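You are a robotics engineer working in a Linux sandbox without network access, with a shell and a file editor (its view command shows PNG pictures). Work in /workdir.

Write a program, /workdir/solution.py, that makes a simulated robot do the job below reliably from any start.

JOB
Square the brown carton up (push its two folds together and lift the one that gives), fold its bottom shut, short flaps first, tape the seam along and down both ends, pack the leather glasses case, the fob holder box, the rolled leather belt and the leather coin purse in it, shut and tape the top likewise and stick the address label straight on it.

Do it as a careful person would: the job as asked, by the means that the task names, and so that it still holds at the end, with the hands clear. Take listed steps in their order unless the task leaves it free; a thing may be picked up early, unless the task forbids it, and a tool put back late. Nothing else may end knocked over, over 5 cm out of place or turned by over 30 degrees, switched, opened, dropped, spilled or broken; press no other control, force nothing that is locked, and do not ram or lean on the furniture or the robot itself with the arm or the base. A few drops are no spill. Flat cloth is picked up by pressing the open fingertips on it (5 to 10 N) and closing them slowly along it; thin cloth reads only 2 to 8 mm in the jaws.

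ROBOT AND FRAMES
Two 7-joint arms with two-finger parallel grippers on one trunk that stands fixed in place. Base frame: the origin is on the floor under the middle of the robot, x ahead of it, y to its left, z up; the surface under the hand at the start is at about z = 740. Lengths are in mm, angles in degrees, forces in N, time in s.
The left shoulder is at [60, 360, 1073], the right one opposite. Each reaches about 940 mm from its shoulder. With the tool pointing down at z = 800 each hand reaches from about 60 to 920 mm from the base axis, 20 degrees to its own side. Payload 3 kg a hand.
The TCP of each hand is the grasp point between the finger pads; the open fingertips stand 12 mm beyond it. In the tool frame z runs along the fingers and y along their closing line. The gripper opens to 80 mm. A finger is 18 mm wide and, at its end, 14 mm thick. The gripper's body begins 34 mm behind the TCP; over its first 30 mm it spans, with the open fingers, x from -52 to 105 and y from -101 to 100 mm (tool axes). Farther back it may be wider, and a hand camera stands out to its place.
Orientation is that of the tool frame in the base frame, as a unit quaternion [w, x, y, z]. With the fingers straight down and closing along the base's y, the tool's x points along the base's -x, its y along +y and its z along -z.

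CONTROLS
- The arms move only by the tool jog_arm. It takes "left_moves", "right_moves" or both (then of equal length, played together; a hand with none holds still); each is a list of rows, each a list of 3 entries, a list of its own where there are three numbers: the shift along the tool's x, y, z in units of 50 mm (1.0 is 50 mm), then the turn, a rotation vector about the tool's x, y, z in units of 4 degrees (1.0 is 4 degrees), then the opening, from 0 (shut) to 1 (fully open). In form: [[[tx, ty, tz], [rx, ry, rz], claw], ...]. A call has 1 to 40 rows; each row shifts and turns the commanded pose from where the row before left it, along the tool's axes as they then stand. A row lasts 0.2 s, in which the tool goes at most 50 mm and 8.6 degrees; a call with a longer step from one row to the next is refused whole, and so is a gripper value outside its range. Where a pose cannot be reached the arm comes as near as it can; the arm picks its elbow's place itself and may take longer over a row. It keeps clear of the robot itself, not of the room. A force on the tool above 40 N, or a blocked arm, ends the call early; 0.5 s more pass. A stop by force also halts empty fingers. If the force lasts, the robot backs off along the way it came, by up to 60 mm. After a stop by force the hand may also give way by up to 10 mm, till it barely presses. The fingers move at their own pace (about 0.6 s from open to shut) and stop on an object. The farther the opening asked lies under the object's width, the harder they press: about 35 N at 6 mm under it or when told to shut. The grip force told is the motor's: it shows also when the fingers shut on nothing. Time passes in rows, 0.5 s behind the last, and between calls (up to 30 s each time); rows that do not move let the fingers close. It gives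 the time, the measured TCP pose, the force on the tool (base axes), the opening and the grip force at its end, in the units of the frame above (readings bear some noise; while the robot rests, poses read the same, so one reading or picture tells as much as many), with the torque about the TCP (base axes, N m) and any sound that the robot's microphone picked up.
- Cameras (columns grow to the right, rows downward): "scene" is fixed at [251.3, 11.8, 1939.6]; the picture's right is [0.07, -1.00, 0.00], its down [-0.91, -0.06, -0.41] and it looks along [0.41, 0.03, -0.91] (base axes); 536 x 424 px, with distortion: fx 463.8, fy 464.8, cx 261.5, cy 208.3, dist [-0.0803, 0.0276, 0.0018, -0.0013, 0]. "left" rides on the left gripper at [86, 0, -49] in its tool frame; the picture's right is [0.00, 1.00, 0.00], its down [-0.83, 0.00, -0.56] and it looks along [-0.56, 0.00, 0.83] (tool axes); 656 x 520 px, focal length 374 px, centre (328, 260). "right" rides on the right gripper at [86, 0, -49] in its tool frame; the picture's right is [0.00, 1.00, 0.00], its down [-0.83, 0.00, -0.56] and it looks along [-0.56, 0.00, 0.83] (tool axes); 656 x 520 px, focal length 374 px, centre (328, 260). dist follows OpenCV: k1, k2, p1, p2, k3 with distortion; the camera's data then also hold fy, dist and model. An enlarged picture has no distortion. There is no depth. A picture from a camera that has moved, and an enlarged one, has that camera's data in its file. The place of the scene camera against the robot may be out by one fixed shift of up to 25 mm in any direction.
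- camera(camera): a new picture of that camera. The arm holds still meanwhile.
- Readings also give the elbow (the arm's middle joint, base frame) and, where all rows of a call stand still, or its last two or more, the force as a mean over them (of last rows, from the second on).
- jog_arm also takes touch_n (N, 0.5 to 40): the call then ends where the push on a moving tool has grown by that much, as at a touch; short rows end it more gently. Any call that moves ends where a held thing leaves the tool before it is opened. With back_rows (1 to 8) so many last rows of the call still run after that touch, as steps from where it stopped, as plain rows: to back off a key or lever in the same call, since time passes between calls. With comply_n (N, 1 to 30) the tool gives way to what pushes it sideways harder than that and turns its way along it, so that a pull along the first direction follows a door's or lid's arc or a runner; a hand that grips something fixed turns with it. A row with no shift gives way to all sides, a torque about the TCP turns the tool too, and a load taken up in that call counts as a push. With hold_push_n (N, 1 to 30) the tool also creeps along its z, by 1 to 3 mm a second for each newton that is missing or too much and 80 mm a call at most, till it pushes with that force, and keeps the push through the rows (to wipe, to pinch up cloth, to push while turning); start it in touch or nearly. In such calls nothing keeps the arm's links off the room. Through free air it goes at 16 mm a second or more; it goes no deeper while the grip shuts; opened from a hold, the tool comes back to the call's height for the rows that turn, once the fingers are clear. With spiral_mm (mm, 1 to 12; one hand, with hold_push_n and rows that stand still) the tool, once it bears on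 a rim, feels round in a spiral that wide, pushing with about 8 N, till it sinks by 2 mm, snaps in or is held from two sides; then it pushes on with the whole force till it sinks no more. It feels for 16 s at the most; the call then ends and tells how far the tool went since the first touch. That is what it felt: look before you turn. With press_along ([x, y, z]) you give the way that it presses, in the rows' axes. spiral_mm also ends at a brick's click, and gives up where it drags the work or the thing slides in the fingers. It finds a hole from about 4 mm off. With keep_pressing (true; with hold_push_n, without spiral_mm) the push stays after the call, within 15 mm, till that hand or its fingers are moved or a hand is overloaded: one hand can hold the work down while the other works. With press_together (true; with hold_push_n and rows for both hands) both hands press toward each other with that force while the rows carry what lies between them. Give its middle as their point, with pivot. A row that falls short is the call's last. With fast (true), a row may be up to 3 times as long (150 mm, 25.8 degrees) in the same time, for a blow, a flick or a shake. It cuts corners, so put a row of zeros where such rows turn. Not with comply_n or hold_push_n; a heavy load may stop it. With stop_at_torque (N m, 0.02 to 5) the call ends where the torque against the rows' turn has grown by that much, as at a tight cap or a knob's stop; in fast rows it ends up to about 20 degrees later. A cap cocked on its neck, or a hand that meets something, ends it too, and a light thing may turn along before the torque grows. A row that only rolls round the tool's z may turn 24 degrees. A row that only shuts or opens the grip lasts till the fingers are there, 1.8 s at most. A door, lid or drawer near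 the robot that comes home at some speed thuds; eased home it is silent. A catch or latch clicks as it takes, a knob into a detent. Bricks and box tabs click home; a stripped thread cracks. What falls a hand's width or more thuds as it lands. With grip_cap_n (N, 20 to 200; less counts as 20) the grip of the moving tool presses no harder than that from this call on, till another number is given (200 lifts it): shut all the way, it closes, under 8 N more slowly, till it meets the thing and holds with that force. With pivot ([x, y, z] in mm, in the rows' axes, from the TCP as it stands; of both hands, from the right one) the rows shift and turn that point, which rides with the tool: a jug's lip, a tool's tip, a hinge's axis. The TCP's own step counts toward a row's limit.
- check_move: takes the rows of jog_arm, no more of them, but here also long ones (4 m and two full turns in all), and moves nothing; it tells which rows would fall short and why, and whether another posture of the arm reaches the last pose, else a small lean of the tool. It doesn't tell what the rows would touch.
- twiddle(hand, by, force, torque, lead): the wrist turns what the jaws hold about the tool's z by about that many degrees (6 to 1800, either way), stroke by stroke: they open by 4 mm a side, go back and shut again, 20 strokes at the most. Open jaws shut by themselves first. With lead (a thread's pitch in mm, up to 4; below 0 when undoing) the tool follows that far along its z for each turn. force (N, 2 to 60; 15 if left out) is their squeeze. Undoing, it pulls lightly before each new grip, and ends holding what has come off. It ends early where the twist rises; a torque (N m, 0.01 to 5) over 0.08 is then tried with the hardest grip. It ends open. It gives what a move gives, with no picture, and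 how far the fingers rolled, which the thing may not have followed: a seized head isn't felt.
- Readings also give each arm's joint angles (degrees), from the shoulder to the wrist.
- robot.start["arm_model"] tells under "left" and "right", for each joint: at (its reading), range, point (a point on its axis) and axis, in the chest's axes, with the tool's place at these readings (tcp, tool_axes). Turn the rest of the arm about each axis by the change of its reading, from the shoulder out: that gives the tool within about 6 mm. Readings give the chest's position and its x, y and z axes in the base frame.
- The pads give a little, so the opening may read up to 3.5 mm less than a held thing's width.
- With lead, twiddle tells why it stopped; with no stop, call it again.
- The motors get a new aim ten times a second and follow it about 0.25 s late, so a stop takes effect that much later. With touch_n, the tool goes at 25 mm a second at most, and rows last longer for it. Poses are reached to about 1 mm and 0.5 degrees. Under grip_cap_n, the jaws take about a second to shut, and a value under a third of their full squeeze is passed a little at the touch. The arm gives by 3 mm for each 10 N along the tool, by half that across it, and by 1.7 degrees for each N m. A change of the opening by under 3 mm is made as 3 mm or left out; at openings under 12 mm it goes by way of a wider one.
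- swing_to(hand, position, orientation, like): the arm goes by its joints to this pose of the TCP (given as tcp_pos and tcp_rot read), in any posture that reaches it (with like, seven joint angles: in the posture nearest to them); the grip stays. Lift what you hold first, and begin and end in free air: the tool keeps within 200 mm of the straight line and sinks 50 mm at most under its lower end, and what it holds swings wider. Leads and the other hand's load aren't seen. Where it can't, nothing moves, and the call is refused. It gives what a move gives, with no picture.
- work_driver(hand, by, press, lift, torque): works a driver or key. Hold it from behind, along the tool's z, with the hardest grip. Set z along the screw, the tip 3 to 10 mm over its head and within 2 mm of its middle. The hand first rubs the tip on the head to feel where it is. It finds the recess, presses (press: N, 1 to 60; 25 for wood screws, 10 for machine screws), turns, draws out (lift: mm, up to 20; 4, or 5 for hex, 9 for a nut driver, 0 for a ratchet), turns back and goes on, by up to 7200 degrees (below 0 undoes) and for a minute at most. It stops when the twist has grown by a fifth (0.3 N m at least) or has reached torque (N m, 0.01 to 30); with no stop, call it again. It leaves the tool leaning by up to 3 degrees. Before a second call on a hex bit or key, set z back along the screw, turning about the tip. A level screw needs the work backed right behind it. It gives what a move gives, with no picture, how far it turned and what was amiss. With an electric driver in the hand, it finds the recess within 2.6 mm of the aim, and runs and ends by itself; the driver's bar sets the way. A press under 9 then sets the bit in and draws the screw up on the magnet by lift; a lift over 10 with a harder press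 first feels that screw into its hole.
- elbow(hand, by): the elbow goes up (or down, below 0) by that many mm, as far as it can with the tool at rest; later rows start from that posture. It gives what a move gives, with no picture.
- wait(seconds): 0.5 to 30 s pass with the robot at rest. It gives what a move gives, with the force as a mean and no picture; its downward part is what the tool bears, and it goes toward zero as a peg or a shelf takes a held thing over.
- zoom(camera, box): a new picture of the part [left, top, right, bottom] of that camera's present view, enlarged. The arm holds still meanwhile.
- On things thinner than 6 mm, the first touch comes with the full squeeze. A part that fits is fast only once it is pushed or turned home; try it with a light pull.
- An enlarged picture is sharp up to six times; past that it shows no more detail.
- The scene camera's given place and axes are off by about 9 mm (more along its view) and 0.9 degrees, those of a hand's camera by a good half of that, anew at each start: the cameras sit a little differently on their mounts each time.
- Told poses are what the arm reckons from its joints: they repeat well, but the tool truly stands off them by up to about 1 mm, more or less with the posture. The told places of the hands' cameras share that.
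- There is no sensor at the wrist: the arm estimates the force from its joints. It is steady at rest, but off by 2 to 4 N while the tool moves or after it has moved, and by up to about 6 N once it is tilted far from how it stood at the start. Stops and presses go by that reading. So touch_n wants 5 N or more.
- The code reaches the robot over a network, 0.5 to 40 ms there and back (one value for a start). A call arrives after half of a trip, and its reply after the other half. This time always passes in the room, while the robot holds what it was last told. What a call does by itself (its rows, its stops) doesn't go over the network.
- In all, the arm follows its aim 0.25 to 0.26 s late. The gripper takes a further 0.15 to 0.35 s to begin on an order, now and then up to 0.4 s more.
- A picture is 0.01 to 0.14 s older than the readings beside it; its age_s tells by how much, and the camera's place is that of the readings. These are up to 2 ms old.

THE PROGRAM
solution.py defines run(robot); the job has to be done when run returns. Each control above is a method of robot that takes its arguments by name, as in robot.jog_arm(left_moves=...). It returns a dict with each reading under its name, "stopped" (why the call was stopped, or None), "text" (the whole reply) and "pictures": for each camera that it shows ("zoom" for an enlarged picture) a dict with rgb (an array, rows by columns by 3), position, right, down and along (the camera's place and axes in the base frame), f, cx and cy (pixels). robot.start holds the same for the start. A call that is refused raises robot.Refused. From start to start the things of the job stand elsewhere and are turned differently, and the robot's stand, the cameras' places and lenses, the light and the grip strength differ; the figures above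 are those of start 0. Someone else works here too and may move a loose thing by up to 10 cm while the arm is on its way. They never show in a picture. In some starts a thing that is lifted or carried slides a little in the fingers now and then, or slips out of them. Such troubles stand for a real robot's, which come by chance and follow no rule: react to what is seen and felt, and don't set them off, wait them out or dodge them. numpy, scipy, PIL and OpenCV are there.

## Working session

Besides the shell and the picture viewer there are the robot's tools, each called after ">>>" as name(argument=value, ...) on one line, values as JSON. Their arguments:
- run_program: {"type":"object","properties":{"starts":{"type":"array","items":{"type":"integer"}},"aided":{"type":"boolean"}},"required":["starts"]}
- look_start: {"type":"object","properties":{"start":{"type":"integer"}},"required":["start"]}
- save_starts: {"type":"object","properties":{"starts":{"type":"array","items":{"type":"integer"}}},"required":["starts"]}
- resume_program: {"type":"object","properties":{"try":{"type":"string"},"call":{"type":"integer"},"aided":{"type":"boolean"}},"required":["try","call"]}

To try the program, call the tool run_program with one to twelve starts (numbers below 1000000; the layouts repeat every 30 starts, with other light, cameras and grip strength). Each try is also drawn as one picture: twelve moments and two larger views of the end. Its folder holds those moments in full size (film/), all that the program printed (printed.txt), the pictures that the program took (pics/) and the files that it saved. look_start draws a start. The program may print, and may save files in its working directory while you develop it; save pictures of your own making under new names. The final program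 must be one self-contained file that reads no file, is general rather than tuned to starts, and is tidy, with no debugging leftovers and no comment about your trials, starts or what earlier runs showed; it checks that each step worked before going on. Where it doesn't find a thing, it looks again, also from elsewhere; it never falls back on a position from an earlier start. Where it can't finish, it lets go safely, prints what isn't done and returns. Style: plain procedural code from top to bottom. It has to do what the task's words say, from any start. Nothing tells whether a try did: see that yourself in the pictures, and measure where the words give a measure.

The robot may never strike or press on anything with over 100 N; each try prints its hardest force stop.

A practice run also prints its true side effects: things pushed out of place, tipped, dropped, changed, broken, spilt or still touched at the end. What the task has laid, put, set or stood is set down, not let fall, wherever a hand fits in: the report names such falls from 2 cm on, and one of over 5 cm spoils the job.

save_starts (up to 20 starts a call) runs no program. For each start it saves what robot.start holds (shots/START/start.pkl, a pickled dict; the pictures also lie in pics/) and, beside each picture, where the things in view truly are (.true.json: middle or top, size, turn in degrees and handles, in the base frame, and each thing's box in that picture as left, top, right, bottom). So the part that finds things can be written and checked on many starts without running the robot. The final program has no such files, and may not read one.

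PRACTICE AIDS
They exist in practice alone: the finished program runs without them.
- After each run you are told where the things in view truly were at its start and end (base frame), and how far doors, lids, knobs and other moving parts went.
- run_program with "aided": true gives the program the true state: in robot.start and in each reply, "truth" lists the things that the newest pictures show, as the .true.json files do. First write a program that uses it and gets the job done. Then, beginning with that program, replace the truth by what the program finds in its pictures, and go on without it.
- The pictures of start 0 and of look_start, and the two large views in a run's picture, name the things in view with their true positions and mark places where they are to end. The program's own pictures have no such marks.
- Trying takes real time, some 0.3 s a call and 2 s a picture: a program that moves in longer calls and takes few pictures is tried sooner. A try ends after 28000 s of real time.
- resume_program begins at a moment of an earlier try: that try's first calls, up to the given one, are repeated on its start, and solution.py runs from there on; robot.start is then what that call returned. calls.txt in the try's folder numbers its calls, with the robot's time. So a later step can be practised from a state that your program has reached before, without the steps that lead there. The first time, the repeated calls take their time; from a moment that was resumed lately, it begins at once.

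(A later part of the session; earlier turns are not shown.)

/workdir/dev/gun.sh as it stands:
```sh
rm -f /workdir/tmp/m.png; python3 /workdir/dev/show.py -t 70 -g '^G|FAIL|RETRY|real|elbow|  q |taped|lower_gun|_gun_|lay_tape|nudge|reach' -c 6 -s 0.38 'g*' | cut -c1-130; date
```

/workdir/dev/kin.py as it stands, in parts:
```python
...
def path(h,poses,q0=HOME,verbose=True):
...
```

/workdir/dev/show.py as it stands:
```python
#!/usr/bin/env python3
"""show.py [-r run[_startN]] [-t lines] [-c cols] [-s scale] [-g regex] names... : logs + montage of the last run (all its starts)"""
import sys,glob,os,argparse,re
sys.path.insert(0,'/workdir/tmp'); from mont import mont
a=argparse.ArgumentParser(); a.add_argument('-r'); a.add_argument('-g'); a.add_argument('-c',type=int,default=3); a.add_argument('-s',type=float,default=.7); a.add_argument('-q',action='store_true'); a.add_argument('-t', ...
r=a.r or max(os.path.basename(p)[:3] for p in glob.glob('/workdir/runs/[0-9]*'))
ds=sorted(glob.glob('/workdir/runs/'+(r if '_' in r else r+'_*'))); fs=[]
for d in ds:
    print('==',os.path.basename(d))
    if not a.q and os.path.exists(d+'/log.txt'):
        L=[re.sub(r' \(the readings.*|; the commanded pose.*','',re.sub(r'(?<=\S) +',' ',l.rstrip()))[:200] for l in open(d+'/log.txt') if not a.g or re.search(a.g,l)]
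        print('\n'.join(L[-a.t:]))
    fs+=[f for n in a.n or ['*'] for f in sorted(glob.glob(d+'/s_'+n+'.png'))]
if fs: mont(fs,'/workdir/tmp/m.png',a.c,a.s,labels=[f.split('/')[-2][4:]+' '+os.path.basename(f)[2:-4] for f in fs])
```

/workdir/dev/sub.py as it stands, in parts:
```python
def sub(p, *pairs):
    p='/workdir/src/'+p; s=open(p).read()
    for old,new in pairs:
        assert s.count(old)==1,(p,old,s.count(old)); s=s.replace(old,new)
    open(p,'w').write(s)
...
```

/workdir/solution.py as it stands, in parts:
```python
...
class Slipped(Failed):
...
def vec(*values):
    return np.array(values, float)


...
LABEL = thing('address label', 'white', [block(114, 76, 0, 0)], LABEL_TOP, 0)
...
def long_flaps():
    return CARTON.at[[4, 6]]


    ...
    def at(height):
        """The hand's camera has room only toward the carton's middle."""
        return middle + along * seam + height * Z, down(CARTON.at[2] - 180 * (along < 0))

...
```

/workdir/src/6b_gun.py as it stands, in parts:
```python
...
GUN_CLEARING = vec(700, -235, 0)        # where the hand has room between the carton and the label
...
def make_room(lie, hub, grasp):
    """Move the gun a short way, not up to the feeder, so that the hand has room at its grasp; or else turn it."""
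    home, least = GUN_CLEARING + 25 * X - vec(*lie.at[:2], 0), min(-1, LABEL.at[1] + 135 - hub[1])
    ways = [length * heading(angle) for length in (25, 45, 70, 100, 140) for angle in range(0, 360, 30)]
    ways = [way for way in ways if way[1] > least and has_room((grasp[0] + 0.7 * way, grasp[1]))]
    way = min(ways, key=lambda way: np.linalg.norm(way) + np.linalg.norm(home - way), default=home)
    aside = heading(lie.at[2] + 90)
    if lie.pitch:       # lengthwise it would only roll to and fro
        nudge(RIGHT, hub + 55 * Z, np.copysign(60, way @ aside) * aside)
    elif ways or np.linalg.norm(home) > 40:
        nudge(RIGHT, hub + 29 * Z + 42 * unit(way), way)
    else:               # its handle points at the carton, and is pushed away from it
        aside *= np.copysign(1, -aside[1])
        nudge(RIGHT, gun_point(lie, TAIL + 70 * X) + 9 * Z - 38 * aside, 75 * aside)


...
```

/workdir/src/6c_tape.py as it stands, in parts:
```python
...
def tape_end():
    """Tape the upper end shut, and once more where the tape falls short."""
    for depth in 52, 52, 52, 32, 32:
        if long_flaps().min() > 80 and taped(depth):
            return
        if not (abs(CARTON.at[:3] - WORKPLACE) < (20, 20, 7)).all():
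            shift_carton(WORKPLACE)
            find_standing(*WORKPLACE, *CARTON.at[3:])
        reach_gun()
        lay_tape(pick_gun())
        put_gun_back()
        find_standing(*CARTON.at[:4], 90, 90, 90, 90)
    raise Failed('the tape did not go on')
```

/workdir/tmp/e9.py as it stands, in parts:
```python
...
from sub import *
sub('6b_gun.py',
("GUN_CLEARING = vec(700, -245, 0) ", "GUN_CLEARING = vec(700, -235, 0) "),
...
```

>>> resume_program(try="115_start19", call=126, aided=true)

```text
start 19: the program ran to its end; ended at 866 s after 233 calls; force stops 0; side effects: none; picture: runs/138_start19/film.png
truly, at the start (base frame, mm): brown carton middle [728.0, 50.0, 742.0], turned -124.0 degrees; leather glasses case middle [834.0, 346.0, 761.0], turned -93.0 degrees; brown carton inside top [693.0, 73.0, 813.0], turned -124.0 degrees; fob holder box middle [739.0, 346.0, 763.0], turned -86.0 degrees; rolled leather belt middle [644.0, 395.0, 760.0], turned 120.0 degrees; leather coin purse middle [647.0, 295.0, 757.0], turned -2.0 degrees; address label middle [797.0, -409.0, 815.0], turned -80.0 degrees; brown carton right bottom flap middle [567.0, -47.0, 744.0], turned to -0.0 degrees (shut 90.0, open 0.0); brown carton back bottom flap middle [580.0, -20.0, 751.0], turned to 0.0 degrees (shut 90.0, open 0.0); brown carton right wall middle [633.0, -92.0, 744.0], turned to 2.0 degrees (shut 90.0, open 0.0); order board middle [739.0, 346.0, 743.0], turned -90.0 degrees; brown carton back wall middle [650.0, -67.0, 751.0], turned to 178.0 degrees (shut 90.0, open 0.0)
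truly, at the end (base frame, mm): brown carton middle [652.0, 37.0, 859.0], turned -179.0 degrees; leather glasses case middle [834.0, 346.0, 761.0], turned -93.0 degrees; brown carton inside top [653.0, -35.0, 901.0], turned -179.0 degrees; fob holder box middle [739.0, 346.0, 763.0], turned -86.0 degrees; rolled leather belt middle [644.0, 395.0, 760.0], turned 120.0 degrees; leather coin purse middle [647.0, 295.0, 757.0], turned -2.0 degrees; address label middle [797.0, -424.0, 815.0], turned -74.0 degrees; brown carton right bottom flap middle [583.0, -37.0, 903.0], turned to 90.0 degrees (shut 90.0, open 0.0); brown carton right wall middle [547.0, -36.0, 859.0], turned to 87.2 degrees (shut 90.0, open 0.0); brown carton back bottom flap middle [646.0, -71.0, 907.0], turned to 90.3 degrees (shut 90.0, open 0.0); brown carton back wall middle [647.0, -107.0, 859.0], turned to 92.8 degrees (shut 90.0, open 0.0); brown carton front bottom flap middle [652.0, 1.0, 907.0], turned to 90.3 degrees (shut 90.0, open 0.0); brown carton left bottom flap middle [715.0, -33.0, 903.0], turned to 90.0 degrees (shut 90.0, open 0.0); brown carton right top flap middle [547.0, -36.0, 779.0], turned to 0.1 degrees (shut 90.0, open 0.0); red tape gun middle [748.0, -250.0, 769.0], turned 0.0 degrees; brown carton left wall middle [751.0, -34.0, 859.0], turned to 87.2 degrees (shut 90.0, open 0.0)
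truly, parts that move: brown carton right bottom flap turns from 90 (shut) to 0 (open) degrees: -0 at the start, -0 to 90 on the way, 90 at the end; brown carton back bottom flap turns from 90 (shut) to 0 (open) degrees: 0 at the start, 0 to 90.3 on the way, 90.3 at the end; brown carton right wall turns from 90 (shut) to 0 (open) degrees: 2 at the start, 2 to 87.4 on the way, 87.2 at the end; brown carton back wall turns from 90 (shut) to 0 (open) degrees: 178 at the start, 92.6 to 178 on the way, 92.8 at the end; brown carton front bottom flap turns from 90 (shut) to 0 (open) degrees: 52.8 at the start, 52.6 to 90.3 on the way, 90.3 at the end; brown carton left bottom flap turns from 90 (shut) to 0 (open) degrees: 88.6 at the start, 88.6 to 90 on the way, 90 at the end; brown carton back top flap turns from 90 (shut) to 0 (open) degrees: 1.1 at the start, 0.9 to 2.5 on the way, 1.3 at the end; brown carton front top flap turns from 90 (shut) to 0 (open) degrees: 0.7 at the start, -0.6 to 0.9 on the way, 0.3 at the end
While trying to recover: a pose was out of reach
```

```bash
cd /workdir && bash dev/gun.sh | grep -v -E 'lay_tape' | head -50
```

```text
== 138_start19
G 8 [0] [ 740. -249.6 -0.1] [1.8] true [740.0, -250.0, 769.0] 0.0 0
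G -> nudge 8
G 21 [0] [ 747.9 -207.9 -26.3] [1.8] true [747.0, -208.0, 769.0] -26.0 0
G -> nudge 21
G 34 [0] [ 772.7 -176.1 -52.1] [1.8] true [772.0, -175.0, 769.0] -51.0 0
G -> nudge 34
G 55 [0] [ 806.4 -163.1 -77.1] [1.4 0.4 0.4 0.3 0.6] true [805.0, -160.0, 769.0] -77.0 0
G -> nudge 55
  ! 59 ['right hand out of reach, approached as far as the arm can: row 5 (row 5: the arm is stretched; short by 6.0 mm and 0.0 de
  FAIL nudge:282 [ 6 83 8 27 -8 56 -181] [ 904. -238.2 807.7] F [-1.3 0.2 2.9]
RETRY 59 While trying to recover: a pose was out of reach
G 84 [0] [ 831. -179.6 -77.3] [1.4 0.2 0.4 0.2 0.7] true [830.0, -177.0, 769.0] -77.0 0
G -> nudge 84
G 101 [0] [ 826.8 -192.8 -82.5] [1.4 0.3 0.5 0.3 0.6] true [826.0, -190.0, 769.0] -82.0 0
G -> turn_gun_round 101
110 let_gun_down:1194 r (597 -254 785) e(0 0 0) F(-2 -1 5) o22
G 122 [0] [ 734.1 -237.6 -0.4] [1.8] true [734.0, -237.0, 769.0] -1.0 0
G end [734.0, -237.0, 769.0] -1.0 0 home [ 743. -250. 0.]
G 142 [0] [ 733.9 -237.6 -0.4] [1.8] true [734.0, -237.0, 769.0] -1.0 0
174 put_gun_back:1323 r (705 -268 769) e(0 0 0) F(1 -2 -0) o22
G 185 [0] [ 747.6 -250. -0.1] [1.8] true [747.0, -250.0, 769.0] 0.0 0
217 put_gun_back:1323 r (705 -268 769) e(0 0 0) F(-0 -1 -2) o22
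  taped 232 True [75 71 70 72 74 76 76 76 76 78 69 67 68 99 97 96]
real s 485 robot s 865 calls 233
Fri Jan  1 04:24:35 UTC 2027
```

```bash
cd /workdir; awk '/^G end/{f=1} f' runs/138_start19/log.txt | grep -v 'see.*tape gun' | cut -c1-150 | head -60
```

```text
G end [734.0, -237.0, 769.0] -1.0 0 home [ 743. -250.    0.]
  see 138 standing [648 -35   0  87  55  90  53  90] q1.7 err [ 0.2 -0.7] yaw 0.2 ang 87 bb=52 fb=52 lb=88 rb=88
G 142 [0] [ 733.9 -237.6   -0.4] [1.8] true [734.0, -237.0, 769.0] -1.0 0
154 lay_tape:1361 l (586 -36 922) e(1 -1 9) F(-2 1 20) o15 
  slip 156 1717
158 lay_tape:1372 r (739 -35 1102) e(-1 -0 5) F(0 2 6) o22 
160 lay_tape:1375 l (638 26 924) e(0 -0 9) F(-6 1 21) o80 
162 lay_tape:1376 r (461 -37 1078) e(-1 -1 2) F(-0 -0 2) o22 
164 lay_tape:1377 r (404 -36 1006) e(-2 -0 -0) F(-6 -1 -3) o24 [ -18  -22   54  161  138   64 -208]
165 lay_tape:1381 r (404 -37 994) e(-2 -1 -1) F(-5 -0 -4) o24 [ -26  -23   62  161  140   67 -208]
  ! 166 ['heard: snap']
  ! 174 ["stopped in row 12 (right hand): touch; the commanded pose now lies on the row's line, as far along as the tool got"]
174 put_gun_back:1323 r (705 -268 769) e(0 0 0) F(1 -2 -0) o22 
177 withdraw:294 r (658 -268 1060) e(4 0 0) F(0 -1 0) o80 
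  see 181 standing [649 -35   0  87  79  90  83  90] q1.7 err [ 0.3 -0.5] yaw 0.3 ang 87 bb=90 fb=90 lb=90 rb=90
G 185 [0] [ 747.6 -250.    -0.1] [1.8] true [747.0, -250.0, 769.0] 0.0 0
197 lay_tape:1361 l (586 -36 922) e(0 -1 9) F(-3 -0 17) o17 
  slip 199 3488
201 lay_tape:1372 r (739 -35 1102) e(-1 -1 5) F(1 -0 5) o22 
203 lay_tape:1375 l (639 26 924) e(0 0 9) F(-5 1 22) o80 
205 lay_tape:1376 r (462 -38 1078) e(-1 -2 2) F(0 -0 2) o22 
207 lay_tape:1377 r (404 -38 1006) e(-2 -1 -0) F(-5 0 -4) o24 [ -18  -22   54  161  138   63 -208]
208 lay_tape:1381 r (405 -38 994) e(-1 -2 -1) F(-6 1 -4) o24 [ -26  -23   62  161  140   66 -208]
  ! 209 ['heard: snap']
  ! 217 ["stopped in row 12 (right hand): touch; the commanded pose now lies on the row's line, as far along as the tool got"]
217 put_gun_back:1323 r (705 -268 769) e(0 0 0) F(-0 -1 -2) o22 
220 withdraw:294 r (658 -268 1060) e(3 0 0) F(1 -2 0) o80 
  see 224 standing [650 -35   1  88  90  90  83  90] q1.7 err [1.2 0.3] yaw -0.4 ang 87 bb=90 fb=90 lb=90 rb=90
  taped 232 True [75 71 70 72 74 76 76 76 76 78 69 67 68 99 97 96]
STAGE 232 tape True
  ## 233 gz @652,37,859 y-179.0 t90 bbf=90 bw=92 fbf=90 lbf=90 rbf=90
real s 485 robot s 865 calls 233
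```

```bash
cd /workdir && cat > tmp/ed.py <<'E'
import sys; sys.path.insert(0,'dev')
from sub import sub, cut
sub('6c_tape.py',('long_flaps().min() > 80 and taped','long_flaps().min() > 70 and taped'))
sub('6b_gun.py',
('''    home, least = GUN_CLEARING + 25 * X - vec(*lie.at[:2], 0), min(-1, LABEL.at[1] + 135 - hub[1])
''','''    home = GUN_CLEARING + 25 * X - vec(*lie.at[:2], 0)
    ahead, right = max(1, 815 - hub[0]), min(-1, LABEL.at[1] + 135 - hub[1])
'''),
('if way[1] > least and has_room','if way[0] < ahead and way[1] > right and has_room'),
('"""Move the gun a short way, not up to the feeder, so that the hand has room at its grasp; or else turn it."""',
 '"""Move the gun a short way, within reach and short of the feeder, so that the hand has room; or else turn it."""'),
('elif ways or np.linalg.norm(home) > 40:','elif ways or np.linalg.norm(home) > 40:'))
E
python3 tmp/ed.py; python3 tmp/chk.py | cut -c1-160; cat src/[0-9]*.py > solution.py; python3 dev/lint.py; python3 -m py_compile solution.py; rm -rf tmp/src_v7; cp -r src tmp/src_v7; wc -l solution.py
```

```text
30 [ 732. -457. -120.] [ 809. -390.  -55.]
Counter({0: 198, 1: 178, 2: 91, 3: 36, 4: 18, 5: 2})
True [ 0.14700031 -0.34202014 -0.92812345]
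unused ['run']
pose undefined [] unused [] shadows ['hand']
opening undefined [] unused [] shadows ['hand']
lag undefined [] unused [] shadows ['hand']
plan_rows undefined [] unused [] shadows ['hand', 'i', 'k']
move undefined [] unused [] shadows ['hand']
in_step undefined [] unused [] shadows ['hand']
go undefined [] unused [] shadows ['hand']
hears undefined [] unused [] shadows ['hand']
shifted undefined [] unused [] shadows ['hand']
back_off undefined [] unused [] shadows ['hand']
grip undefined [] unused [] shadows ['hand']
holds undefined [] unused [] shadows ['hand']
close_on undefined [] unused [] shadows ['hand']
pinches_card undefined [] unused [] shadows ['hand']
swings undefined [] unused [] shadows ['hand']
ready undefined [] unused [] shadows ['hand', 'side']
swing undefined [] unused [] shadows ['hand']
turn_to undefined [] unused [] shadows ['hand', 'side']
in_reach undefined [] unused [] shadows ['hand']
nudge undefined [] unused [] shadows ['hand', 'side']
way_out undefined [] unused [] shadows ['hand', 'side']
retreat undefined [] unused [] shadows ['hand']
take undefined [] unused [] shadows ['hand']
fit_cameras undefined [] unused [] shadows ['i', 'j']
calibrate_cameras undefined [] unused [] shadows ['hand', 'side']
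tube undefined [] unused [] shadows ['k']
hand_shape undefined [] unused [] shadows ['hand', 'side']
search undefined [] unused [] shadows ['i', 'j']
survey undefined [] unused [] shadows ['hand']
carton_views undefined [] unused [] shadows ['hand', 'side']
slide_flat undefined [] unused [] shadows ['hand']
push_folds undefined [] unused [] shadows ['angles']
squeeze_standing undefined [] unused [] shadows ['hand', 'side']
align undefined [] unused [] shadows ['hand', 'side']
clamping undefined [] unused [] shadows ['hand', 'side']
at_long_flaps undefined [] unused [] shadows ['hand', 'side']
fold_short_flaps undefined [] unused [] shadows ['hand']
on_long_flap undefined [] unused [] shadows ['hand', 'side']
start_long_flap undefined [] unused [] shadows ['hand']
crease_long_flap undefined [] unused [] shadows ['hand']
leave_long_flap undefined [] unused [] shadows ['hand']
taped undefined [] unused [] shadows ['side']
clear_hands undefined [] unused [] shadows ['hand']
run undefined [] unused [] shadows ['hand']
1732 solution.py
```

>>> run_program(starts=[70,71,72,73,74,75,76,77,78,79])

```text
start 70: the program ran to its end; ended at 1065 s after 424 calls; force stops 0; side effects: none; picture: runs/139_start70/film.png
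truly, at the start (base frame, mm): brown carton middle [686.0, 79.0, 742.0], turned -73.0 degrees; leather glasses case middle [831.0, 347.0, 761.0], turned -91.0 degrees; brown carton inside top [645.0, 66.0, 813.0], turned -73.0 degrees; fob holder box middle [737.0, 343.0, 763.0], turned -84.0 degrees; rolled leather belt middle [640.0, 389.0, 760.0], turned 122.0 degrees; leather coin purse middle [647.0, 290.0, 757.0], turned 0.0 degrees; address label middle [734.0, -407.0, 815.0], turned -95.0 degrees; brown carton back bottom flap middle [647.0, -80.0, 751.0], turned to 0.0 degrees (shut 90.0, open 0.0); order board middle [737.0, 343.0, 743.0], turned -88.0 degrees; brown carton front bottom flap middle [606.0, 54.0, 742.0], turned to 0.0 degrees (shut 90.0, open 0.0); brown carton back wall middle [727.0, -55.0, 751.0], turned to 178.0 degrees (shut 90.0, open 0.0); brown carton left bottom flap middle [600.0, 84.0, 748.0], turned to 0.0 degrees (shut 90.0, open 0.0); red tape gun middle [715.0, -243.0, 769.0], turned -5.0 degrees; brown carton left wall middle [677.0, 108.0, 748.0], turned to 2.0 degrees (shut 90.0, open 0.0); brown carton left top flap middle [753.0, 132.0, 748.0], turned to 0.0 degrees (shut 90.0, open 0.0); brown carton back top flap middle [807.0, -30.0, 751.0], turned to 0.0 degrees (shut 90.0, open 0.0)
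truly, at the end (base frame, mm): brown carton middle [645.0, 32.0, 790.0], turned 0.0 degrees; address label middle [662.0, -11.0, 840.0], turned -90.0 degrees; label feeder middle [760.0, -409.0, 777.0], turned -95.0 degrees; order board middle [737.0, 343.0, 743.0], turned -88.0 degrees; red tape gun middle [718.0, -246.0, 769.0], turned -6.0 degrees; brown carton back wall middle [652.0, -111.0, 790.0], turned to 92.7 degrees (shut 90.0, open 0.0); brown carton back top flap middle [652.0, -76.0, 838.0], turned to 90.2 degrees (shut 90.0, open 0.0)
truly, parts that move: brown carton back bottom flap turns from 90 (shut) to 0 (open) degrees: 0 at the start, -6.9 to 90.3 on the way, 90 at the end; brown carton front bottom flap turns from 90 (shut) to 0 (open) degrees: 0 at the start, -5 to 90.3 on the way, 90 at the end; brown carton back wall turns from 90 (shut) to 0 (open) degrees: 178 at the start, 45 to 178 on the way, 92.7 at the end; brown carton left bottom flap turns from 90 (shut) to 0 (open) degrees: 0 at the start, 0 to 121.4 on the way, 89.7 at the end; brown carton left wall turns from 90 (shut) to 0 (open) degrees: 2 at the start, 2 to 135 on the way, 87.3 at the end; brown carton left top flap turns from 90 (shut) to 0 (open) degrees: 0 at the start, 0 to 107.4 on the way, 89.9 at the end; brown carton back top flap turns from 90 (shut) to 0 (open) degrees: 0 at the start, -114.1 to 90.3 on the way, 90.2 at the end; brown carton front top flap turns from 90 (shut) to 0 (open) degrees: 0 at the start, -114.7 to 90.3 on the way, 90.3 at the end
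The carton is packed, taped and labelled.

start 71: the program ran to its end; ended at 1143 s after 472 calls; force stops 0; side effects: none; picture: runs/139_start71/film.png
truly, at the start (base frame, mm): brown carton middle [745.0, 54.0, 742.0], turned -86.0 degrees; leather glasses case middle [825.0, 335.0, 761.0], turned -93.0 degrees; brown carton inside top [703.0, 51.0, 813.0], turned -86.0 degrees; fob holder box middle [730.0, 335.0, 763.0], turned -86.0 degrees; rolled leather belt middle [635.0, 385.0, 760.0], turned 120.0 degrees; leather coin purse middle [638.0, 285.0, 757.0], turned -2.0 degrees; address label middle [796.0, -412.0, 815.0], turned -104.0 degrees; brown carton back bottom flap middle [672.0, -91.0, 751.0], turned to 0.0 degrees (shut 90.0, open 0.0); brown carton right bottom flap middle [677.0, -121.0, 744.0], turned to -0.0 degrees (shut 90.0, open 0.0); order board middle [730.0, 335.0, 743.0], turned -90.0 degrees; red tape gun middle [740.0, -249.0, 769.0], turned 0.0 degrees; brown carton back wall middle [755.0, -85.0, 751.0], turned to 178.0 degrees (shut 90.0, open 0.0); brown carton front bottom flap middle [662.0, 48.0, 742.0], turned to 0.0 degrees (shut 90.0, open 0.0); brown carton left bottom flap middle [664.0, 79.0, 748.0], turned to 0.0 degrees (shut 90.0, open 0.0)
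truly, at the end (base frame, mm): brown carton middle [647.0, 32.0, 790.0], turned 1.0 degrees; address label middle [659.0, -13.0, 840.0], turned -89.0 degrees; order board middle [730.0, 335.0, 743.0], turned -90.0 degrees; red tape gun middle [743.0, -249.0, 769.0], turned 0.0 degrees; label feeder middle [821.0, -418.0, 777.0], turned -104.0 degrees; brown carton back wall middle [654.0, -112.0, 790.0], turned to 92.7 degrees (shut 90.0, open 0.0); brown carton back top flap middle [654.0, -76.0, 838.0], turned to 90.2 degrees (shut 90.0, open 0.0)
truly, parts that move: brown carton back bottom flap turns from 90 (shut) to 0 (open) degrees: 0 at the start, -6.8 to 90.3 on the way, 90 at the end; brown carton right bottom flap turns from 90 (shut) to 0 (open) degrees: -0 at the start, -0 to 119.6 on the way, 89.7 at the end; brown carton back wall turns from 90 (shut) to 0 (open) degrees: 178 at the start, 45 to 178 on the way, 92.7 at the end; brown carton front bottom flap turns from 90 (shut) to 0 (open) degrees: 0 at the start, -5.3 to 90.3 on the way, 90 at the end; brown carton left bottom flap turns from 90 (shut) to 0 (open) degrees: 0 at the start, 0 to 119.5 on the way, 89.7 at the end; brown carton left wall turns from 90 (shut) to 0 (open) degrees: 2 at the start, 2 to 135 on the way, 87.3 at the end; brown carton left top flap turns from 90 (shut) to 0 (open) degrees: 0 at the start, 0 to 107.5 on the way, 89.9 at the end; brown carton front top flap turns from 90 (shut) to 0 (open) degrees: 0 at the start, -114.8 to 90.3 on the way, 90.3 at the end
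While trying to tape the top: stopped in row 7 (right hand): the held thing left the tool; the commanded pose is now the measured one
The carton is packed, taped and labelled.

start 72: the program ran to its end; ended at 1107 s after 443 calls; force stops 0; side effects: none; picture: runs/139_start72/film.png
truly, at the start (base frame, mm): leather glasses case middle [822.0, 331.0, 761.0], turned -91.0 degrees; brown carton inside top [660.0, 74.0, 813.0], turned -75.0 degrees; fob holder box middle [727.0, 327.0, 763.0], turned -84.0 degrees; rolled leather belt middle [630.0, 373.0, 760.0], turned 122.0 degrees; leather coin purse middle [637.0, 273.0, 757.0], turned 0.0 degrees; address label middle [756.0, -416.0, 815.0], turned -84.0 degrees; brown carton back bottom flap middle [654.0, -72.0, 751.0], turned to 0.0 degrees (shut 90.0, open 0.0); red tape gun middle [717.0, -247.0, 769.0], turned -1.0 degrees; brown carton back wall middle [735.0, -51.0, 751.0], turned to 178.0 degrees (shut 90.0, open 0.0); brown carton back top flap middle [816.0, -30.0, 751.0], turned to 0.0 degrees (shut 90.0, open 0.0); brown carton front bottom flap middle [619.0, 64.0, 742.0], turned to 0.0 degrees (shut 90.0, open 0.0); brown carton left bottom flap middle [615.0, 94.0, 748.0], turned to 0.0 degrees (shut 90.0, open 0.0); brown carton left wall middle [693.0, 114.0, 748.0], turned to 2.0 degrees (shut 90.0, open 0.0); label feeder middle [782.0, -413.0, 777.0], turned -84.0 degrees; brown carton front top flap middle [781.0, 106.0, 742.0], turned to 0.0 degrees (shut 90.0, open 0.0); brown carton left top flap middle [770.0, 134.0, 748.0], turned to 0.0 degrees (shut 90.0, open 0.0)
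truly, at the end (base frame, mm): brown carton middle [651.0, 29.0, 790.0], turned 1.0 degrees; address label middle [661.0, -15.0, 840.0], turned -90.0 degrees; order board middle [727.0, 327.0, 743.0], turned -88.0 degrees; label feeder middle [782.0, -413.0, 777.0], turned -84.0 degrees; red tape gun middle [718.0, -250.0, 769.0], turned -2.0 degrees; brown carton back wall middle [659.0, -115.0, 790.0], turned to 92.7 degrees (shut 90.0, open 0.0); brown carton back top flap middle [658.0, -79.0, 838.0], turned to 90.2 degrees (shut 90.0, open 0.0); brown carton left top flap middle [589.0, -42.0, 834.0], turned to 89.9 degrees (shut 90.0, open 0.0)
truly, parts that move: brown carton back bottom flap turns from 90 (shut) to 0 (open) degrees: 0 at the start, -6.8 to 90.3 on the way, 90 at the end; brown carton back wall turns from 90 (shut) to 0 (open) degrees: 178 at the start, 45 to 178 on the way, 92.7 at the end; brown carton back top flap turns from 90 (shut) to 0 (open) degrees: 0 at the start, -114.1 to 90.3 on the way, 90.2 at the end; brown carton front bottom flap turns from 90 (shut) to 0 (open) degrees: 0 at the start, -5.3 to 90.3 on the way, 90 at the end; brown carton left bottom flap turns from 90 (shut) to 0 (open) degrees: 0 at the start, 0 to 119.1 on the way, 89.7 at the end; brown carton left wall turns from 90 (shut) to 0 (open) degrees: 2 at the start, 2 to 135 on the way, 87.3 at the end; brown carton front top flap turns from 90 (shut) to 0 (open) degrees: 0 at the start, -114.9 to 90.3 on the way, 90.3 at the end; brown carton left top flap turns from 90 (shut) to 0 (open) degrees: 0 at the start, 0 to 107.5 on the way, 89.9 at the end
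The carton is packed, taped and labelled.

start 73: the program ran to its end; ended at 1345 s after 587 calls; force stops 5, the hardest at 40 N; side effects: none; picture: runs/139_start73/film.png
truly, at the start (base frame, mm): brown carton middle [722.0, 41.0, 742.0], turned -92.0 degrees; leather glasses case middle [807.0, 315.0, 761.0], turned -91.0 degrees; brown carton inside top [680.0, 42.0, 813.0], turned -92.0 degrees; fob holder box middle [712.0, 312.0, 763.0], turned -84.0 degrees; rolled leather belt middle [616.0, 359.0, 760.0], turned 122.0 degrees; leather coin purse middle [622.0, 259.0, 757.0], turned 0.0 degrees; address label middle [772.0, -423.0, 815.0], turned -100.0 degrees; brown carton right bottom flap middle [636.0, -126.0, 744.0], turned to -0.0 degrees (shut 90.0, open 0.0); brown carton back bottom flap middle [633.0, -96.0, 751.0], turned to 0.0 degrees (shut 90.0, open 0.0); red tape gun middle [741.0, -277.0, 769.0], turned -1.0 degrees; order board middle [712.0, 312.0, 743.0], turned -88.0 degrees; brown carton back wall middle [717.0, -99.0, 751.0], turned to 178.0 degrees (shut 90.0, open 0.0); brown carton left bottom flap middle [643.0, 74.0, 748.0], turned to 0.0 degrees (shut 90.0, open 0.0); brown carton front bottom flap middle [638.0, 44.0, 742.0], turned to 0.0 degrees (shut 90.0, open 0.0); brown carton left wall middle [723.0, 71.0, 748.0], turned to 2.0 degrees (shut 90.0, open 0.0); brown carton back top flap middle [801.0, -102.0, 751.0], turned to 0.0 degrees (shut 90.0, open 0.0)
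truly, at the end (base frame, mm): brown carton middle [640.0, 46.0, 790.0], turned 7.0 degrees; address label middle [664.0, 5.0, 840.0], turned -83.0 degrees; order board middle [712.0, 312.0, 743.0], turned -88.0 degrees; label feeder middle [798.0, -428.0, 777.0], turned -100.0 degrees; red tape gun middle [741.0, -278.0, 769.0], turned -1.0 degrees
truly, parts that move: brown carton right bottom flap turns from 90 (shut) to 0 (open) degrees: -0 at the start, -0 to 117.5 on the way, 89.7 at the end; brown carton back bottom flap turns from 90 (shut) to 0 (open) degrees: 0 at the start, -6.9 to 90.3 on the way, 90 at the end; brown carton back wall turns from 90 (shut) to 0 (open) degrees: 178 at the start, 45 to 178 on the way, 92.7 at the end; brown carton left bottom flap turns from 90 (shut) to 0 (open) degrees: 0 at the start, 0 to 117.1 on the way, 89.7 at the end; brown carton front bottom flap turns from 90 (shut) to 0 (open) degrees: 0 at the start, -5 to 90.3 on the way, 90 at the end; brown carton left wall turns from 90 (shut) to 0 (open) degrees: 2 at the start, 2 to 135 on the way, 87.3 at the end; brown carton back top flap turns from 90 (shut) to 0 (open) degrees: 0 at the start, -113.9 to 90.3 on the way, 90.2 at the end; brown carton left top flap turns from 90 (shut) to 0 (open) degrees: 0 at the start, 0 to 107.5 on the way, 89.9 at the end
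While trying to tape the top: stopped in row 4 (right hand): the held thing left the tool; the commanded pose is now the measured one
While trying to tape the top: stopped in row 12 (right hand): the force on the tool passed its limit at 40 N (the readings are from after the stop); the commanded pose is now the measured one
While trying to see that the tape gun is back: stopped in row 12 (right hand): the force on the tool passed its limit at 40 N (the readings are from after the stop); the commanded pose is now the measured one
While trying to see that the tape gun is back: stopped in row 9 (right hand): the force on the tool passed its limit at 40 N (the readings are from after the stop); the commanded pose is now the measured one
While trying to see that the tape gun is back: stopped in row 12 (right hand): the force on the tool passed its limit at 40 N (the readings are from after the stop); the commanded pose is now the measured one
While trying to see that the tape gun is back: stopped in row 2 (right hand): the force on the tool passed its limit at 40 N (the readings are from after the stop); the commanded pose is now the measured one
The carton is packed, taped and labelled.

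start 74: the program ran to its end; ended at 1076 s after 435 calls; force stops 0; side effects: none; picture: runs/139_start74/film.png
truly, at the start (base frame, mm): brown carton middle [700.0, 99.0, 742.0], turned -110.0 degrees; leather glasses case middle [831.0, 327.0, 761.0], turned -94.0 degrees; brown carton inside top [661.0, 114.0, 813.0], turned -110.0 degrees; fob holder box middle [736.0, 329.0, 763.0], turned -87.0 degrees; rolled leather belt middle [642.0, 382.0, 760.0], turned 119.0 degrees; leather coin purse middle [643.0, 282.0, 757.0], turned -3.0 degrees; address label middle [791.0, -421.0, 815.0], turned -87.0 degrees; red tape gun middle [718.0, -246.0, 769.0], turned -2.0 degrees; brown carton right wall middle [641.0, -61.0, 744.0], turned to 2.0 degrees (shut 90.0, open 0.0); brown carton left bottom flap middle [636.0, 155.0, 748.0], turned to 0.0 degrees (shut 90.0, open 0.0); brown carton back wall middle [651.0, -32.0, 751.0], turned to 178.0 degrees (shut 90.0, open 0.0); brown carton right bottom flap middle [566.0, -33.0, 744.0], turned to -0.0 degrees (shut 90.0, open 0.0); brown carton right top flap middle [716.0, -88.0, 744.0], turned to -0.0 degrees (shut 90.0, open 0.0); brown carton back bottom flap middle [573.0, -3.0, 751.0], turned to 0.0 degrees (shut 90.0, open 0.0); brown carton front bottom flap middle [622.0, 128.0, 742.0], turned to 0.0 degrees (shut 90.0, open 0.0); brown carton back top flap middle [730.0, -62.0, 751.0], turned to 0.0 degrees (shut 90.0, open 0.0)
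truly, at the end (base frame, mm): brown carton middle [644.0, 36.0, 790.0], turned 0.0 degrees; address label middle [657.0, -10.0, 840.0], turned -91.0 degrees; order board middle [736.0, 329.0, 743.0], turned -91.0 degrees; red tape gun middle [721.0, -247.0, 769.0], turned -2.0 degrees; label feeder middle [817.0, -420.0, 777.0], turned -87.0 degrees; brown carton back wall middle [650.0, -107.0, 790.0], turned to 92.7 degrees (shut 90.0, open 0.0); brown carton back top flap middle [650.0, -72.0, 838.0], turned to 90.2 degrees (shut 90.0, open 0.0)
truly, parts that move: brown carton right wall turns from 90 (shut) to 0 (open) degrees: 2 at the start, 2 to 135 on the way, 87.3 at the end; brown carton left bottom flap turns from 90 (shut) to 0 (open) degrees: 0 at the start, 0 to 118.1 on the way, 89.7 at the end; brown carton back wall turns from 90 (shut) to 0 (open) degrees: 178 at the start, 45 to 178 on the way, 92.7 at the end; brown carton right bottom flap turns from 90 (shut) to 0 (open) degrees: -0 at the start, -0 to 116.1 on the way, 89.7 at the end; brown carton right top flap turns from 90 (shut) to 0 (open) degrees: -0 at the start, -1.5 to 94.5 on the way, 89.9 at the end; brown carton back bottom flap turns from 90 (shut) to 0 (open) degrees: 0 at the start, -6.7 to 90.3 on the way, 90 at the end; brown carton front bottom flap turns from 90 (shut) to 0 (open) degrees: 0 at the start, -6.4 to 90.3 on the way, 90 at the end; brown carton back top flap turns from 90 (shut) to 0 (open) degrees: 0 at the start, -114.6 to 90.3 on the way, 90.2 at the end
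The carton is packed, taped and labelled.

start 75: the program ran to its end; ended at 1090 s after 437 calls; force stops 0; side effects: none; picture: runs/139_start75/film.png
truly, at the start (base frame, mm): brown carton middle [692.0, 87.0, 742.0], turned -82.0 degrees; leather glasses case middle [829.0, 335.0, 761.0], turned -93.0 degrees; brown carton inside top [650.0, 81.0, 813.0], turned -82.0 degrees; fob holder box middle [734.0, 336.0, 763.0], turned -86.0 degrees; rolled leather belt middle [639.0, 386.0, 760.0], turned 120.0 degrees; leather coin purse middle [641.0, 286.0, 757.0], turned -2.0 degrees; address label middle [800.0, -422.0, 815.0], turned -111.0 degrees; brown carton back bottom flap middle [627.0, -63.0, 751.0], turned to 0.0 degrees (shut 90.0, open 0.0); red tape gun middle [720.0, -244.0, 769.0], turned -4.0 degrees; brown carton back wall middle [710.0, -52.0, 751.0], turned to 178.0 degrees (shut 90.0, open 0.0); brown carton front bottom flap middle [609.0, 76.0, 742.0], turned to 0.0 degrees (shut 90.0, open 0.0); brown carton back top flap middle [793.0, -41.0, 751.0], turned to 0.0 degrees (shut 90.0, open 0.0); brown carton left bottom flap middle [609.0, 106.0, 748.0], turned to 0.0 degrees (shut 90.0, open 0.0); brown carton left wall middle [688.0, 117.0, 748.0], turned to 2.0 degrees (shut 90.0, open 0.0)
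truly, at the end (base frame, mm): brown carton middle [646.0, 36.0, 790.0], turned 1.0 degrees; address label middle [649.0, -5.0, 840.0], turned -89.0 degrees; order board middle [734.0, 336.0, 743.0], turned -90.0 degrees; red tape gun middle [722.0, -245.0, 769.0], turned -4.0 degrees; label feeder middle [824.0, -431.0, 777.0], turned -111.0 degrees; brown carton back wall middle [654.0, -107.0, 790.0], turned to 92.7 degrees (shut 90.0, open 0.0); brown carton back top flap middle [654.0, -71.0, 838.0], turned to 90.2 degrees (shut 90.0, open 0.0)
truly, parts that move: brown carton back bottom flap turns from 90 (shut) to 0 (open) degrees: 0 at the start, -6.7 to 90.3 on the way, 90 at the end; brown carton back wall turns from 90 (shut) to 0 (open) degrees: 178 at the start, 45 to 178 on the way, 92.7 at the end; brown carton front bottom flap turns from 90 (shut) to 0 (open) degrees: 0 at the start, -6.7 to 90.3 on the way, 90 at the end; brown carton back top flap turns from 90 (shut) to 0 (open) degrees: 0 at the start, -113.7 to 90.3 on the way, 90.2 at the end; brown carton left bottom flap turns from 90 (shut) to 0 (open) degrees: 0 at the start, 0 to 118.9 on the way, 89.7 at the end; brown carton left wall turns from 90 (shut) to 0 (open) degrees: 2 at the start, 2 to 135 on the way, 87.3 at the end; brown carton left top flap turns from 90 (shut) to 0 (open) degrees: 0 at the start, 0 to 107.4 on the way, 89.9 at the end; brown carton front top flap turns from 90 (shut) to 0 (open) degrees: 0 at the start, -113.6 to 90.3 on the way, 90.3 at the end
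The carton is packed, taped and labelled.

start 76: the program ran to its end; ended at 1097 s after 437 calls; force stops 0; side effects: none; picture: runs/139_start76/film.png
truly, at the start (base frame, mm): brown carton middle [707.0, 90.0, 742.0], turned -110.0 degrees; leather glasses case middle [825.0, 335.0, 761.0], turned -93.0 degrees; brown carton inside top [667.0, 104.0, 813.0], turned -110.0 degrees; fob holder box middle [730.0, 335.0, 763.0], turned -86.0 degrees; rolled leather belt middle [635.0, 385.0, 760.0], turned 120.0 degrees; leather coin purse middle [638.0, 285.0, 757.0], turned -2.0 degrees; address label middle [745.0, -397.0, 815.0], turned -115.0 degrees; brown carton right bottom flap middle [574.0, -43.0, 744.0], turned to -0.0 degrees (shut 90.0, open 0.0); brown carton right wall middle [650.0, -70.0, 744.0], turned to 2.0 degrees (shut 90.0, open 0.0); brown carton back bottom flap middle [581.0, -14.0, 751.0], turned to 0.0 degrees (shut 90.0, open 0.0); brown carton back wall middle [660.0, -42.0, 751.0], turned to 178.0 degrees (shut 90.0, open 0.0); brown carton right top flap middle [725.0, -97.0, 744.0], turned to -0.0 degrees (shut 90.0, open 0.0); brown carton back top flap middle [739.0, -70.0, 751.0], turned to 0.0 degrees (shut 90.0, open 0.0); red tape gun middle [740.0, -249.0, 769.0], turned 0.0 degrees; order board middle [730.0, 335.0, 743.0], turned -90.0 degrees; brown carton left bottom flap middle [642.0, 145.0, 748.0], turned to 0.0 degrees (shut 90.0, open 0.0)
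truly, at the end (base frame, mm): brown carton middle [646.0, 36.0, 790.0], turned 0.0 degrees; address label middle [650.0, -7.0, 840.0], turned -90.0 degrees; label feeder middle [769.0, -408.0, 777.0], turned -115.0 degrees; order board middle [730.0, 335.0, 743.0], turned -90.0 degrees; red tape gun middle [720.0, -239.0, 769.0], turned 0.0 degrees; brown carton back wall middle [653.0, -108.0, 790.0], turned to 92.7 degrees (shut 90.0, open 0.0); brown carton back top flap middle [653.0, -72.0, 838.0], turned to 90.2 degrees (shut 90.0, open 0.0)
truly, parts that move: brown carton right bottom flap turns from 90 (shut) to 0 (open) degrees: -0 at the start, -0 to 117 on the way, 89.7 at the end; brown carton right wall turns from 90 (shut) to 0 (open) degrees: 2 at the start, 2 to 135 on the way, 87.3 at the end; brown carton back bottom flap turns from 90 (shut) to 0 (open) degrees: 0 at the start, -6.6 to 90.3 on the way, 90 at the end; brown carton back wall turns from 90 (shut) to 0 (open) degrees: 178 at the start, 45 to 178 on the way, 92.7 at the end; brown carton right top flap turns from 90 (shut) to 0 (open) degrees: -0 at the start, -1.5 to 94.5 on the way, 89.9 at the end; brown carton back top flap turns from 90 (shut) to 0 (open) degrees: 0 at the start, -114.8 to 90.3 on the way, 90.2 at the end; brown carton left bottom flap turns from 90 (shut) to 0 (open) degrees: 0 at the start, 0 to 119.2 on the way, 89.7 at the end; brown carton front bottom flap turns from 90 (shut) to 0 (open) degrees: 0 at the start, -6.4 to 90.3 on the way, 90 at the end
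The carton is packed, taped and labelled.

start 77: the program ran to its end; ended at 1156 s after 473 calls; force stops 0; side effects: none; picture: runs/139_start77/film.png
truly, at the start (base frame, mm): brown carton middle [730.0, 102.0, 742.0], turned -107.0 degrees; leather glasses case middle [825.0, 349.0, 761.0], turned -92.0 degrees; brown carton inside top [689.0, 114.0, 813.0], turned -107.0 degrees; fob holder box middle [730.0, 347.0, 763.0], turned -85.0 degrees; rolled leather belt middle [634.0, 395.0, 760.0], turned 121.0 degrees; leather coin purse middle [639.0, 295.0, 757.0], turned -1.0 degrees; address label middle [753.0, -390.0, 815.0], turned -95.0 degrees; brown carton back bottom flap middle [609.0, -8.0, 751.0], turned to 0.0 degrees (shut 90.0, open 0.0); brown carton back wall middle [690.0, -32.0, 751.0], turned to 178.0 degrees (shut 90.0, open 0.0); order board middle [730.0, 347.0, 743.0], turned -89.0 degrees; brown carton left bottom flap middle [662.0, 154.0, 748.0], turned to 0.0 degrees (shut 90.0, open 0.0); brown carton front bottom flap middle [649.0, 126.0, 742.0], turned to 0.0 degrees (shut 90.0, open 0.0); brown carton back top flap middle [770.0, -56.0, 751.0], turned to 0.0 degrees (shut 90.0, open 0.0); red tape gun middle [740.0, -250.0, 769.0], turned 0.0 degrees; brown carton left wall middle [738.0, 131.0, 748.0], turned to 2.0 degrees (shut 90.0, open 0.0); brown carton front top flap middle [810.0, 78.0, 742.0], turned to 0.0 degrees (shut 90.0, open 0.0)
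truly, at the end (base frame, mm): brown carton middle [645.0, 32.0, 790.0], turned 0.0 degrees; address label middle [660.0, -10.0, 840.0], turned -89.0 degrees; order board middle [730.0, 347.0, 743.0], turned -89.0 degrees; label feeder middle [779.0, -392.0, 777.0], turned -95.0 degrees; red tape gun middle [722.0, -239.0, 769.0], turned 0.0 degrees; brown carton back wall middle [652.0, -111.0, 790.0], turned to 92.7 degrees (shut 90.0, open 0.0); brown carton back top flap middle [652.0, -76.0, 838.0], turned to 90.2 degrees (shut 90.0, open 0.0)
truly, parts that move: brown carton back bottom flap turns from 90 (shut) to 0 (open) degrees: 0 at the start, -7 to 90.3 on the way, 90 at the end; brown carton back wall turns from 90 (shut) to 0 (open) degrees: 178 at the start, 45 to 178 on the way, 92.7 at the end; brown carton left bottom flap turns from 90 (shut) to 0 (open) degrees: 0 at the start, 0 to 119.5 on the way, 89.7 at the end; brown carton front bottom flap turns from 90 (shut) to 0 (open) degrees: 0 at the start, -5.1 to 90.3 on the way, 90 at the end; brown carton back top flap turns from 90 (shut) to 0 (open) degrees: 0 at the start, -113.8 to 90.3 on the way, 90.2 at the end; brown carton left wall turns from 90 (shut) to 0 (open) degrees: 2 at the start, 2 to 135 on the way, 87.3 at the end; brown carton front top flap turns from 90 (shut) to 0 (open) degrees: 0 at the start, -114.3 to 90.3 on the way, 90.3 at the end; brown carton left top flap turns from 90 (shut) to 0 (open) degrees: 0 at the start, 0 to 107.4 on the way, 89.9 at the end
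The carton is packed, taped and labelled.

start 78: the program ran to its end; ended at 1063 s after 420 calls; force stops 0; side effects: none; picture: runs/139_start78/film.png
truly, at the start (base frame, mm): brown carton middle [676.0, 76.0, 742.0], turned -97.0 degrees; leather glasses case middle [828.0, 339.0, 761.0], turned -85.0 degrees; brown carton inside top [634.0, 81.0, 813.0], turned -97.0 degrees; fob holder box middle [734.0, 325.0, 763.0], turned -78.0 degrees; rolled leather belt middle [633.0, 362.0, 760.0], turned 128.0 degrees; leather coin purse middle [650.0, 263.0, 757.0], turned 6.0 degrees; address label middle [790.0, -430.0, 815.0], turned -71.0 degrees; brown carton back bottom flap middle [577.0, -53.0, 751.0], turned to 0.0 degrees (shut 90.0, open 0.0); brown carton right bottom flap middle [577.0, -83.0, 744.0], turned to -0.0 degrees (shut 90.0, open 0.0); order board middle [734.0, 325.0, 743.0], turned -82.0 degrees; brown carton front bottom flap middle [593.0, 86.0, 742.0], turned to 0.0 degrees (shut 90.0, open 0.0); brown carton left bottom flap middle [600.0, 116.0, 748.0], turned to 0.0 degrees (shut 90.0, open 0.0); brown carton back wall middle [660.0, -63.0, 751.0], turned to 178.0 degrees (shut 90.0, open 0.0); brown carton left wall middle [680.0, 106.0, 748.0], turned to 2.0 degrees (shut 90.0, open 0.0); brown carton left top flap middle [759.0, 97.0, 748.0], turned to 0.0 degrees (shut 90.0, open 0.0); brown carton back top flap middle [743.0, -72.0, 751.0], turned to 0.0 degrees (shut 90.0, open 0.0)
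truly, at the end (base frame, mm): brown carton middle [652.0, 34.0, 790.0], turned 0.0 degrees; address label middle [661.0, -9.0, 840.0], turned -90.0 degrees; order board middle [734.0, 325.0, 743.0], turned -82.0 degrees; red tape gun middle [718.0, -253.0, 769.0], turned 5.0 degrees; label feeder middle [815.0, -421.0, 777.0], turned -71.0 degrees; brown carton back wall middle [657.0, -110.0, 790.0], turned to 92.7 degrees (shut 90.0, open 0.0); brown carton back top flap middle [657.0, -74.0, 838.0], turned to 90.2 degrees (shut 90.0, open 0.0)
truly, parts that move: brown carton back bottom flap turns from 90 (shut) to 0 (open) degrees: 0 at the start, -6.8 to 90.3 on the way, 90 at the end; brown carton right bottom flap turns from 90 (shut) to 0 (open) degrees: -0 at the start, -0 to 117.9 on the way, 89.7 at the end; brown carton front bottom flap turns from 90 (shut) to 0 (open) degrees: 0 at the start, -4.8 to 90.3 on the way, 90 at the end; brown carton left bottom flap turns from 90 (shut) to 0 (open) degrees: 0 at the start, 0 to 119.2 on the way, 89.7 at the end; brown carton back wall turns from 90 (shut) to 0 (open) degrees: 178 at the start, 45 to 178 on the way, 92.7 at the end; brown carton left wall turns from 90 (shut) to 0 (open) degrees: 2 at the start, 2 to 135 on the way, 87.3 at the end; brown carton left top flap turns from 90 (shut) to 0 (open) degrees: 0 at the start, 0 to 107.5 on the way, 89.9 at the end; brown carton back top flap turns from 90 (shut) to 0 (open) degrees: 0 at the start, -115 to 90.3 on the way, 90.2 at the end
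The carton is packed, taped and labelled.

start 79: the program ran to its end; ended at 1084 s after 437 calls; force stops 0; side effects: none; picture: runs/139_start79/film.png
truly, at the start (base frame, mm): brown carton middle [728.0, 50.0, 742.0], turned -124.0 degrees; leather glasses case middle [834.0, 346.0, 761.0], turned -93.0 degrees; brown carton inside top [693.0, 73.0, 813.0], turned -124.0 degrees; fob holder box middle [739.0, 346.0, 763.0], turned -86.0 degrees; rolled leather belt middle [643.0, 395.0, 760.0], turned 120.0 degrees; leather coin purse middle [647.0, 295.0, 757.0], turned -2.0 degrees; address label middle [798.0, -409.0, 815.0], turned -80.0 degrees; brown carton right wall middle [633.0, -92.0, 744.0], turned to 2.0 degrees (shut 90.0, open 0.0); brown carton back wall middle [650.0, -66.0, 751.0], turned to 178.0 degrees (shut 90.0, open 0.0); brown carton right bottom flap middle [567.0, -47.0, 744.0], turned to -0.0 degrees (shut 90.0, open 0.0); brown carton right top flap middle [699.0, -136.0, 744.0], turned to -0.0 degrees (shut 90.0, open 0.0); brown carton back bottom flap middle [580.0, -20.0, 751.0], turned to 0.0 degrees (shut 90.0, open 0.0); brown carton back top flap middle [719.0, -113.0, 751.0], turned to 0.0 degrees (shut 90.0, open 0.0); red tape gun middle [740.0, -249.0, 769.0], turned 0.0 degrees; order board middle [739.0, 346.0, 743.0], turned -90.0 degrees; brown carton left bottom flap middle [678.0, 119.0, 748.0], turned to 0.0 degrees (shut 90.0, open 0.0)
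truly, at the end (base frame, mm): brown carton middle [647.0, 35.0, 790.0], turned 0.0 degrees; address label middle [658.0, -8.0, 840.0], turned -90.0 degrees; order board middle [739.0, 346.0, 743.0], turned -90.0 degrees; red tape gun middle [741.0, -249.0, 769.0], turned 0.0 degrees; label feeder middle [823.0, -405.0, 777.0], turned -80.0 degrees; brown carton back wall middle [653.0, -108.0, 790.0], turned to 92.7 degrees (shut 90.0, open 0.0); brown carton back top flap middle [654.0, -73.0, 838.0], turned to 90.2 degrees (shut 90.0, open 0.0)
truly, parts that move: brown carton right wall turns from 90 (shut) to 0 (open) degrees: 2 at the start, 2 to 135 on the way, 87.3 at the end; brown carton back wall turns from 90 (shut) to 0 (open) degrees: 178 at the start, 45 to 178 on the way, 92.7 at the end; brown carton right bottom flap turns from 90 (shut) to 0 (open) degrees: -0 at the start, -0 to 119.2 on the way, 89.7 at the end; brown carton right top flap turns from 90 (shut) to 0 (open) degrees: -0 at the start, -1.5 to 94.6 on the way, 89.9 at the end; brown carton back bottom flap turns from 90 (shut) to 0 (open) degrees: 0 at the start, -7 to 90.3 on the way, 90 at the end; brown carton back top flap turns from 90 (shut) to 0 (open) degrees: 0 at the start, -114.1 to 90.3 on the way, 90.2 at the end; brown carton left bottom flap turns from 90 (shut) to 0 (open) degrees: 0 at the start, 0 to 119.1 on the way, 89.7 at the end; brown carton front bottom flap turns from 90 (shut) to 0 (open) degrees: 0 at the start, -5.9 to 90.3 on the way, 90 at the end
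The carton is packed, taped and labelled.
```

```bash
cd /workdir; ls runs/139_start73 runs/139_start73/film; ls runs/139_start73/pics | wc -l;  ls runs/139_start73/pics | tail -5; grep -n -i -E 'stop|left the' runs/139_start73/calls.txt | head; sed -n '1,3p' runs/139_start73/calls.txt | cut -c1-300; ls dev | tr '\n' ' '
```

```text
runs/139_start73:
calls.txt
film
film.png
pics
printed.txt
solution.py

runs/139_start73/film:
00_0s.png
01_38s.png
02_76s.png
03_126s.png
04_208s.png
05_342s.png
06_430s.png
07_595s.png
08_824s.png
09_1020s.png
10_1198s.png
11_1345s.png
234
623_right.png
625_right.json
625_right.png
629_right.json
629_right.png
1 2.0 s swing_to
2 3.3 s swing_to
3 5.8 s jog_arm
b.sh e1.py e10.py e11.py e12.py e13.py e14.py e15.py e16.py e17.py e18.py e19.py e2.py e3.py e4.py e4b.py e5.py e6.py e7.py e8.py e9.py e9b.py geo.py gun.sh insp.py items.sh kin.py lib.py lint.py mk.sh off.py paper.py pics.py replay.py seq.py show.py steps.sh sub.py tp.py x1.py x10.py x11.py x12.py x2.py x3.py x4.py x5.py x6.py x7.py x8.py x9.py 
```

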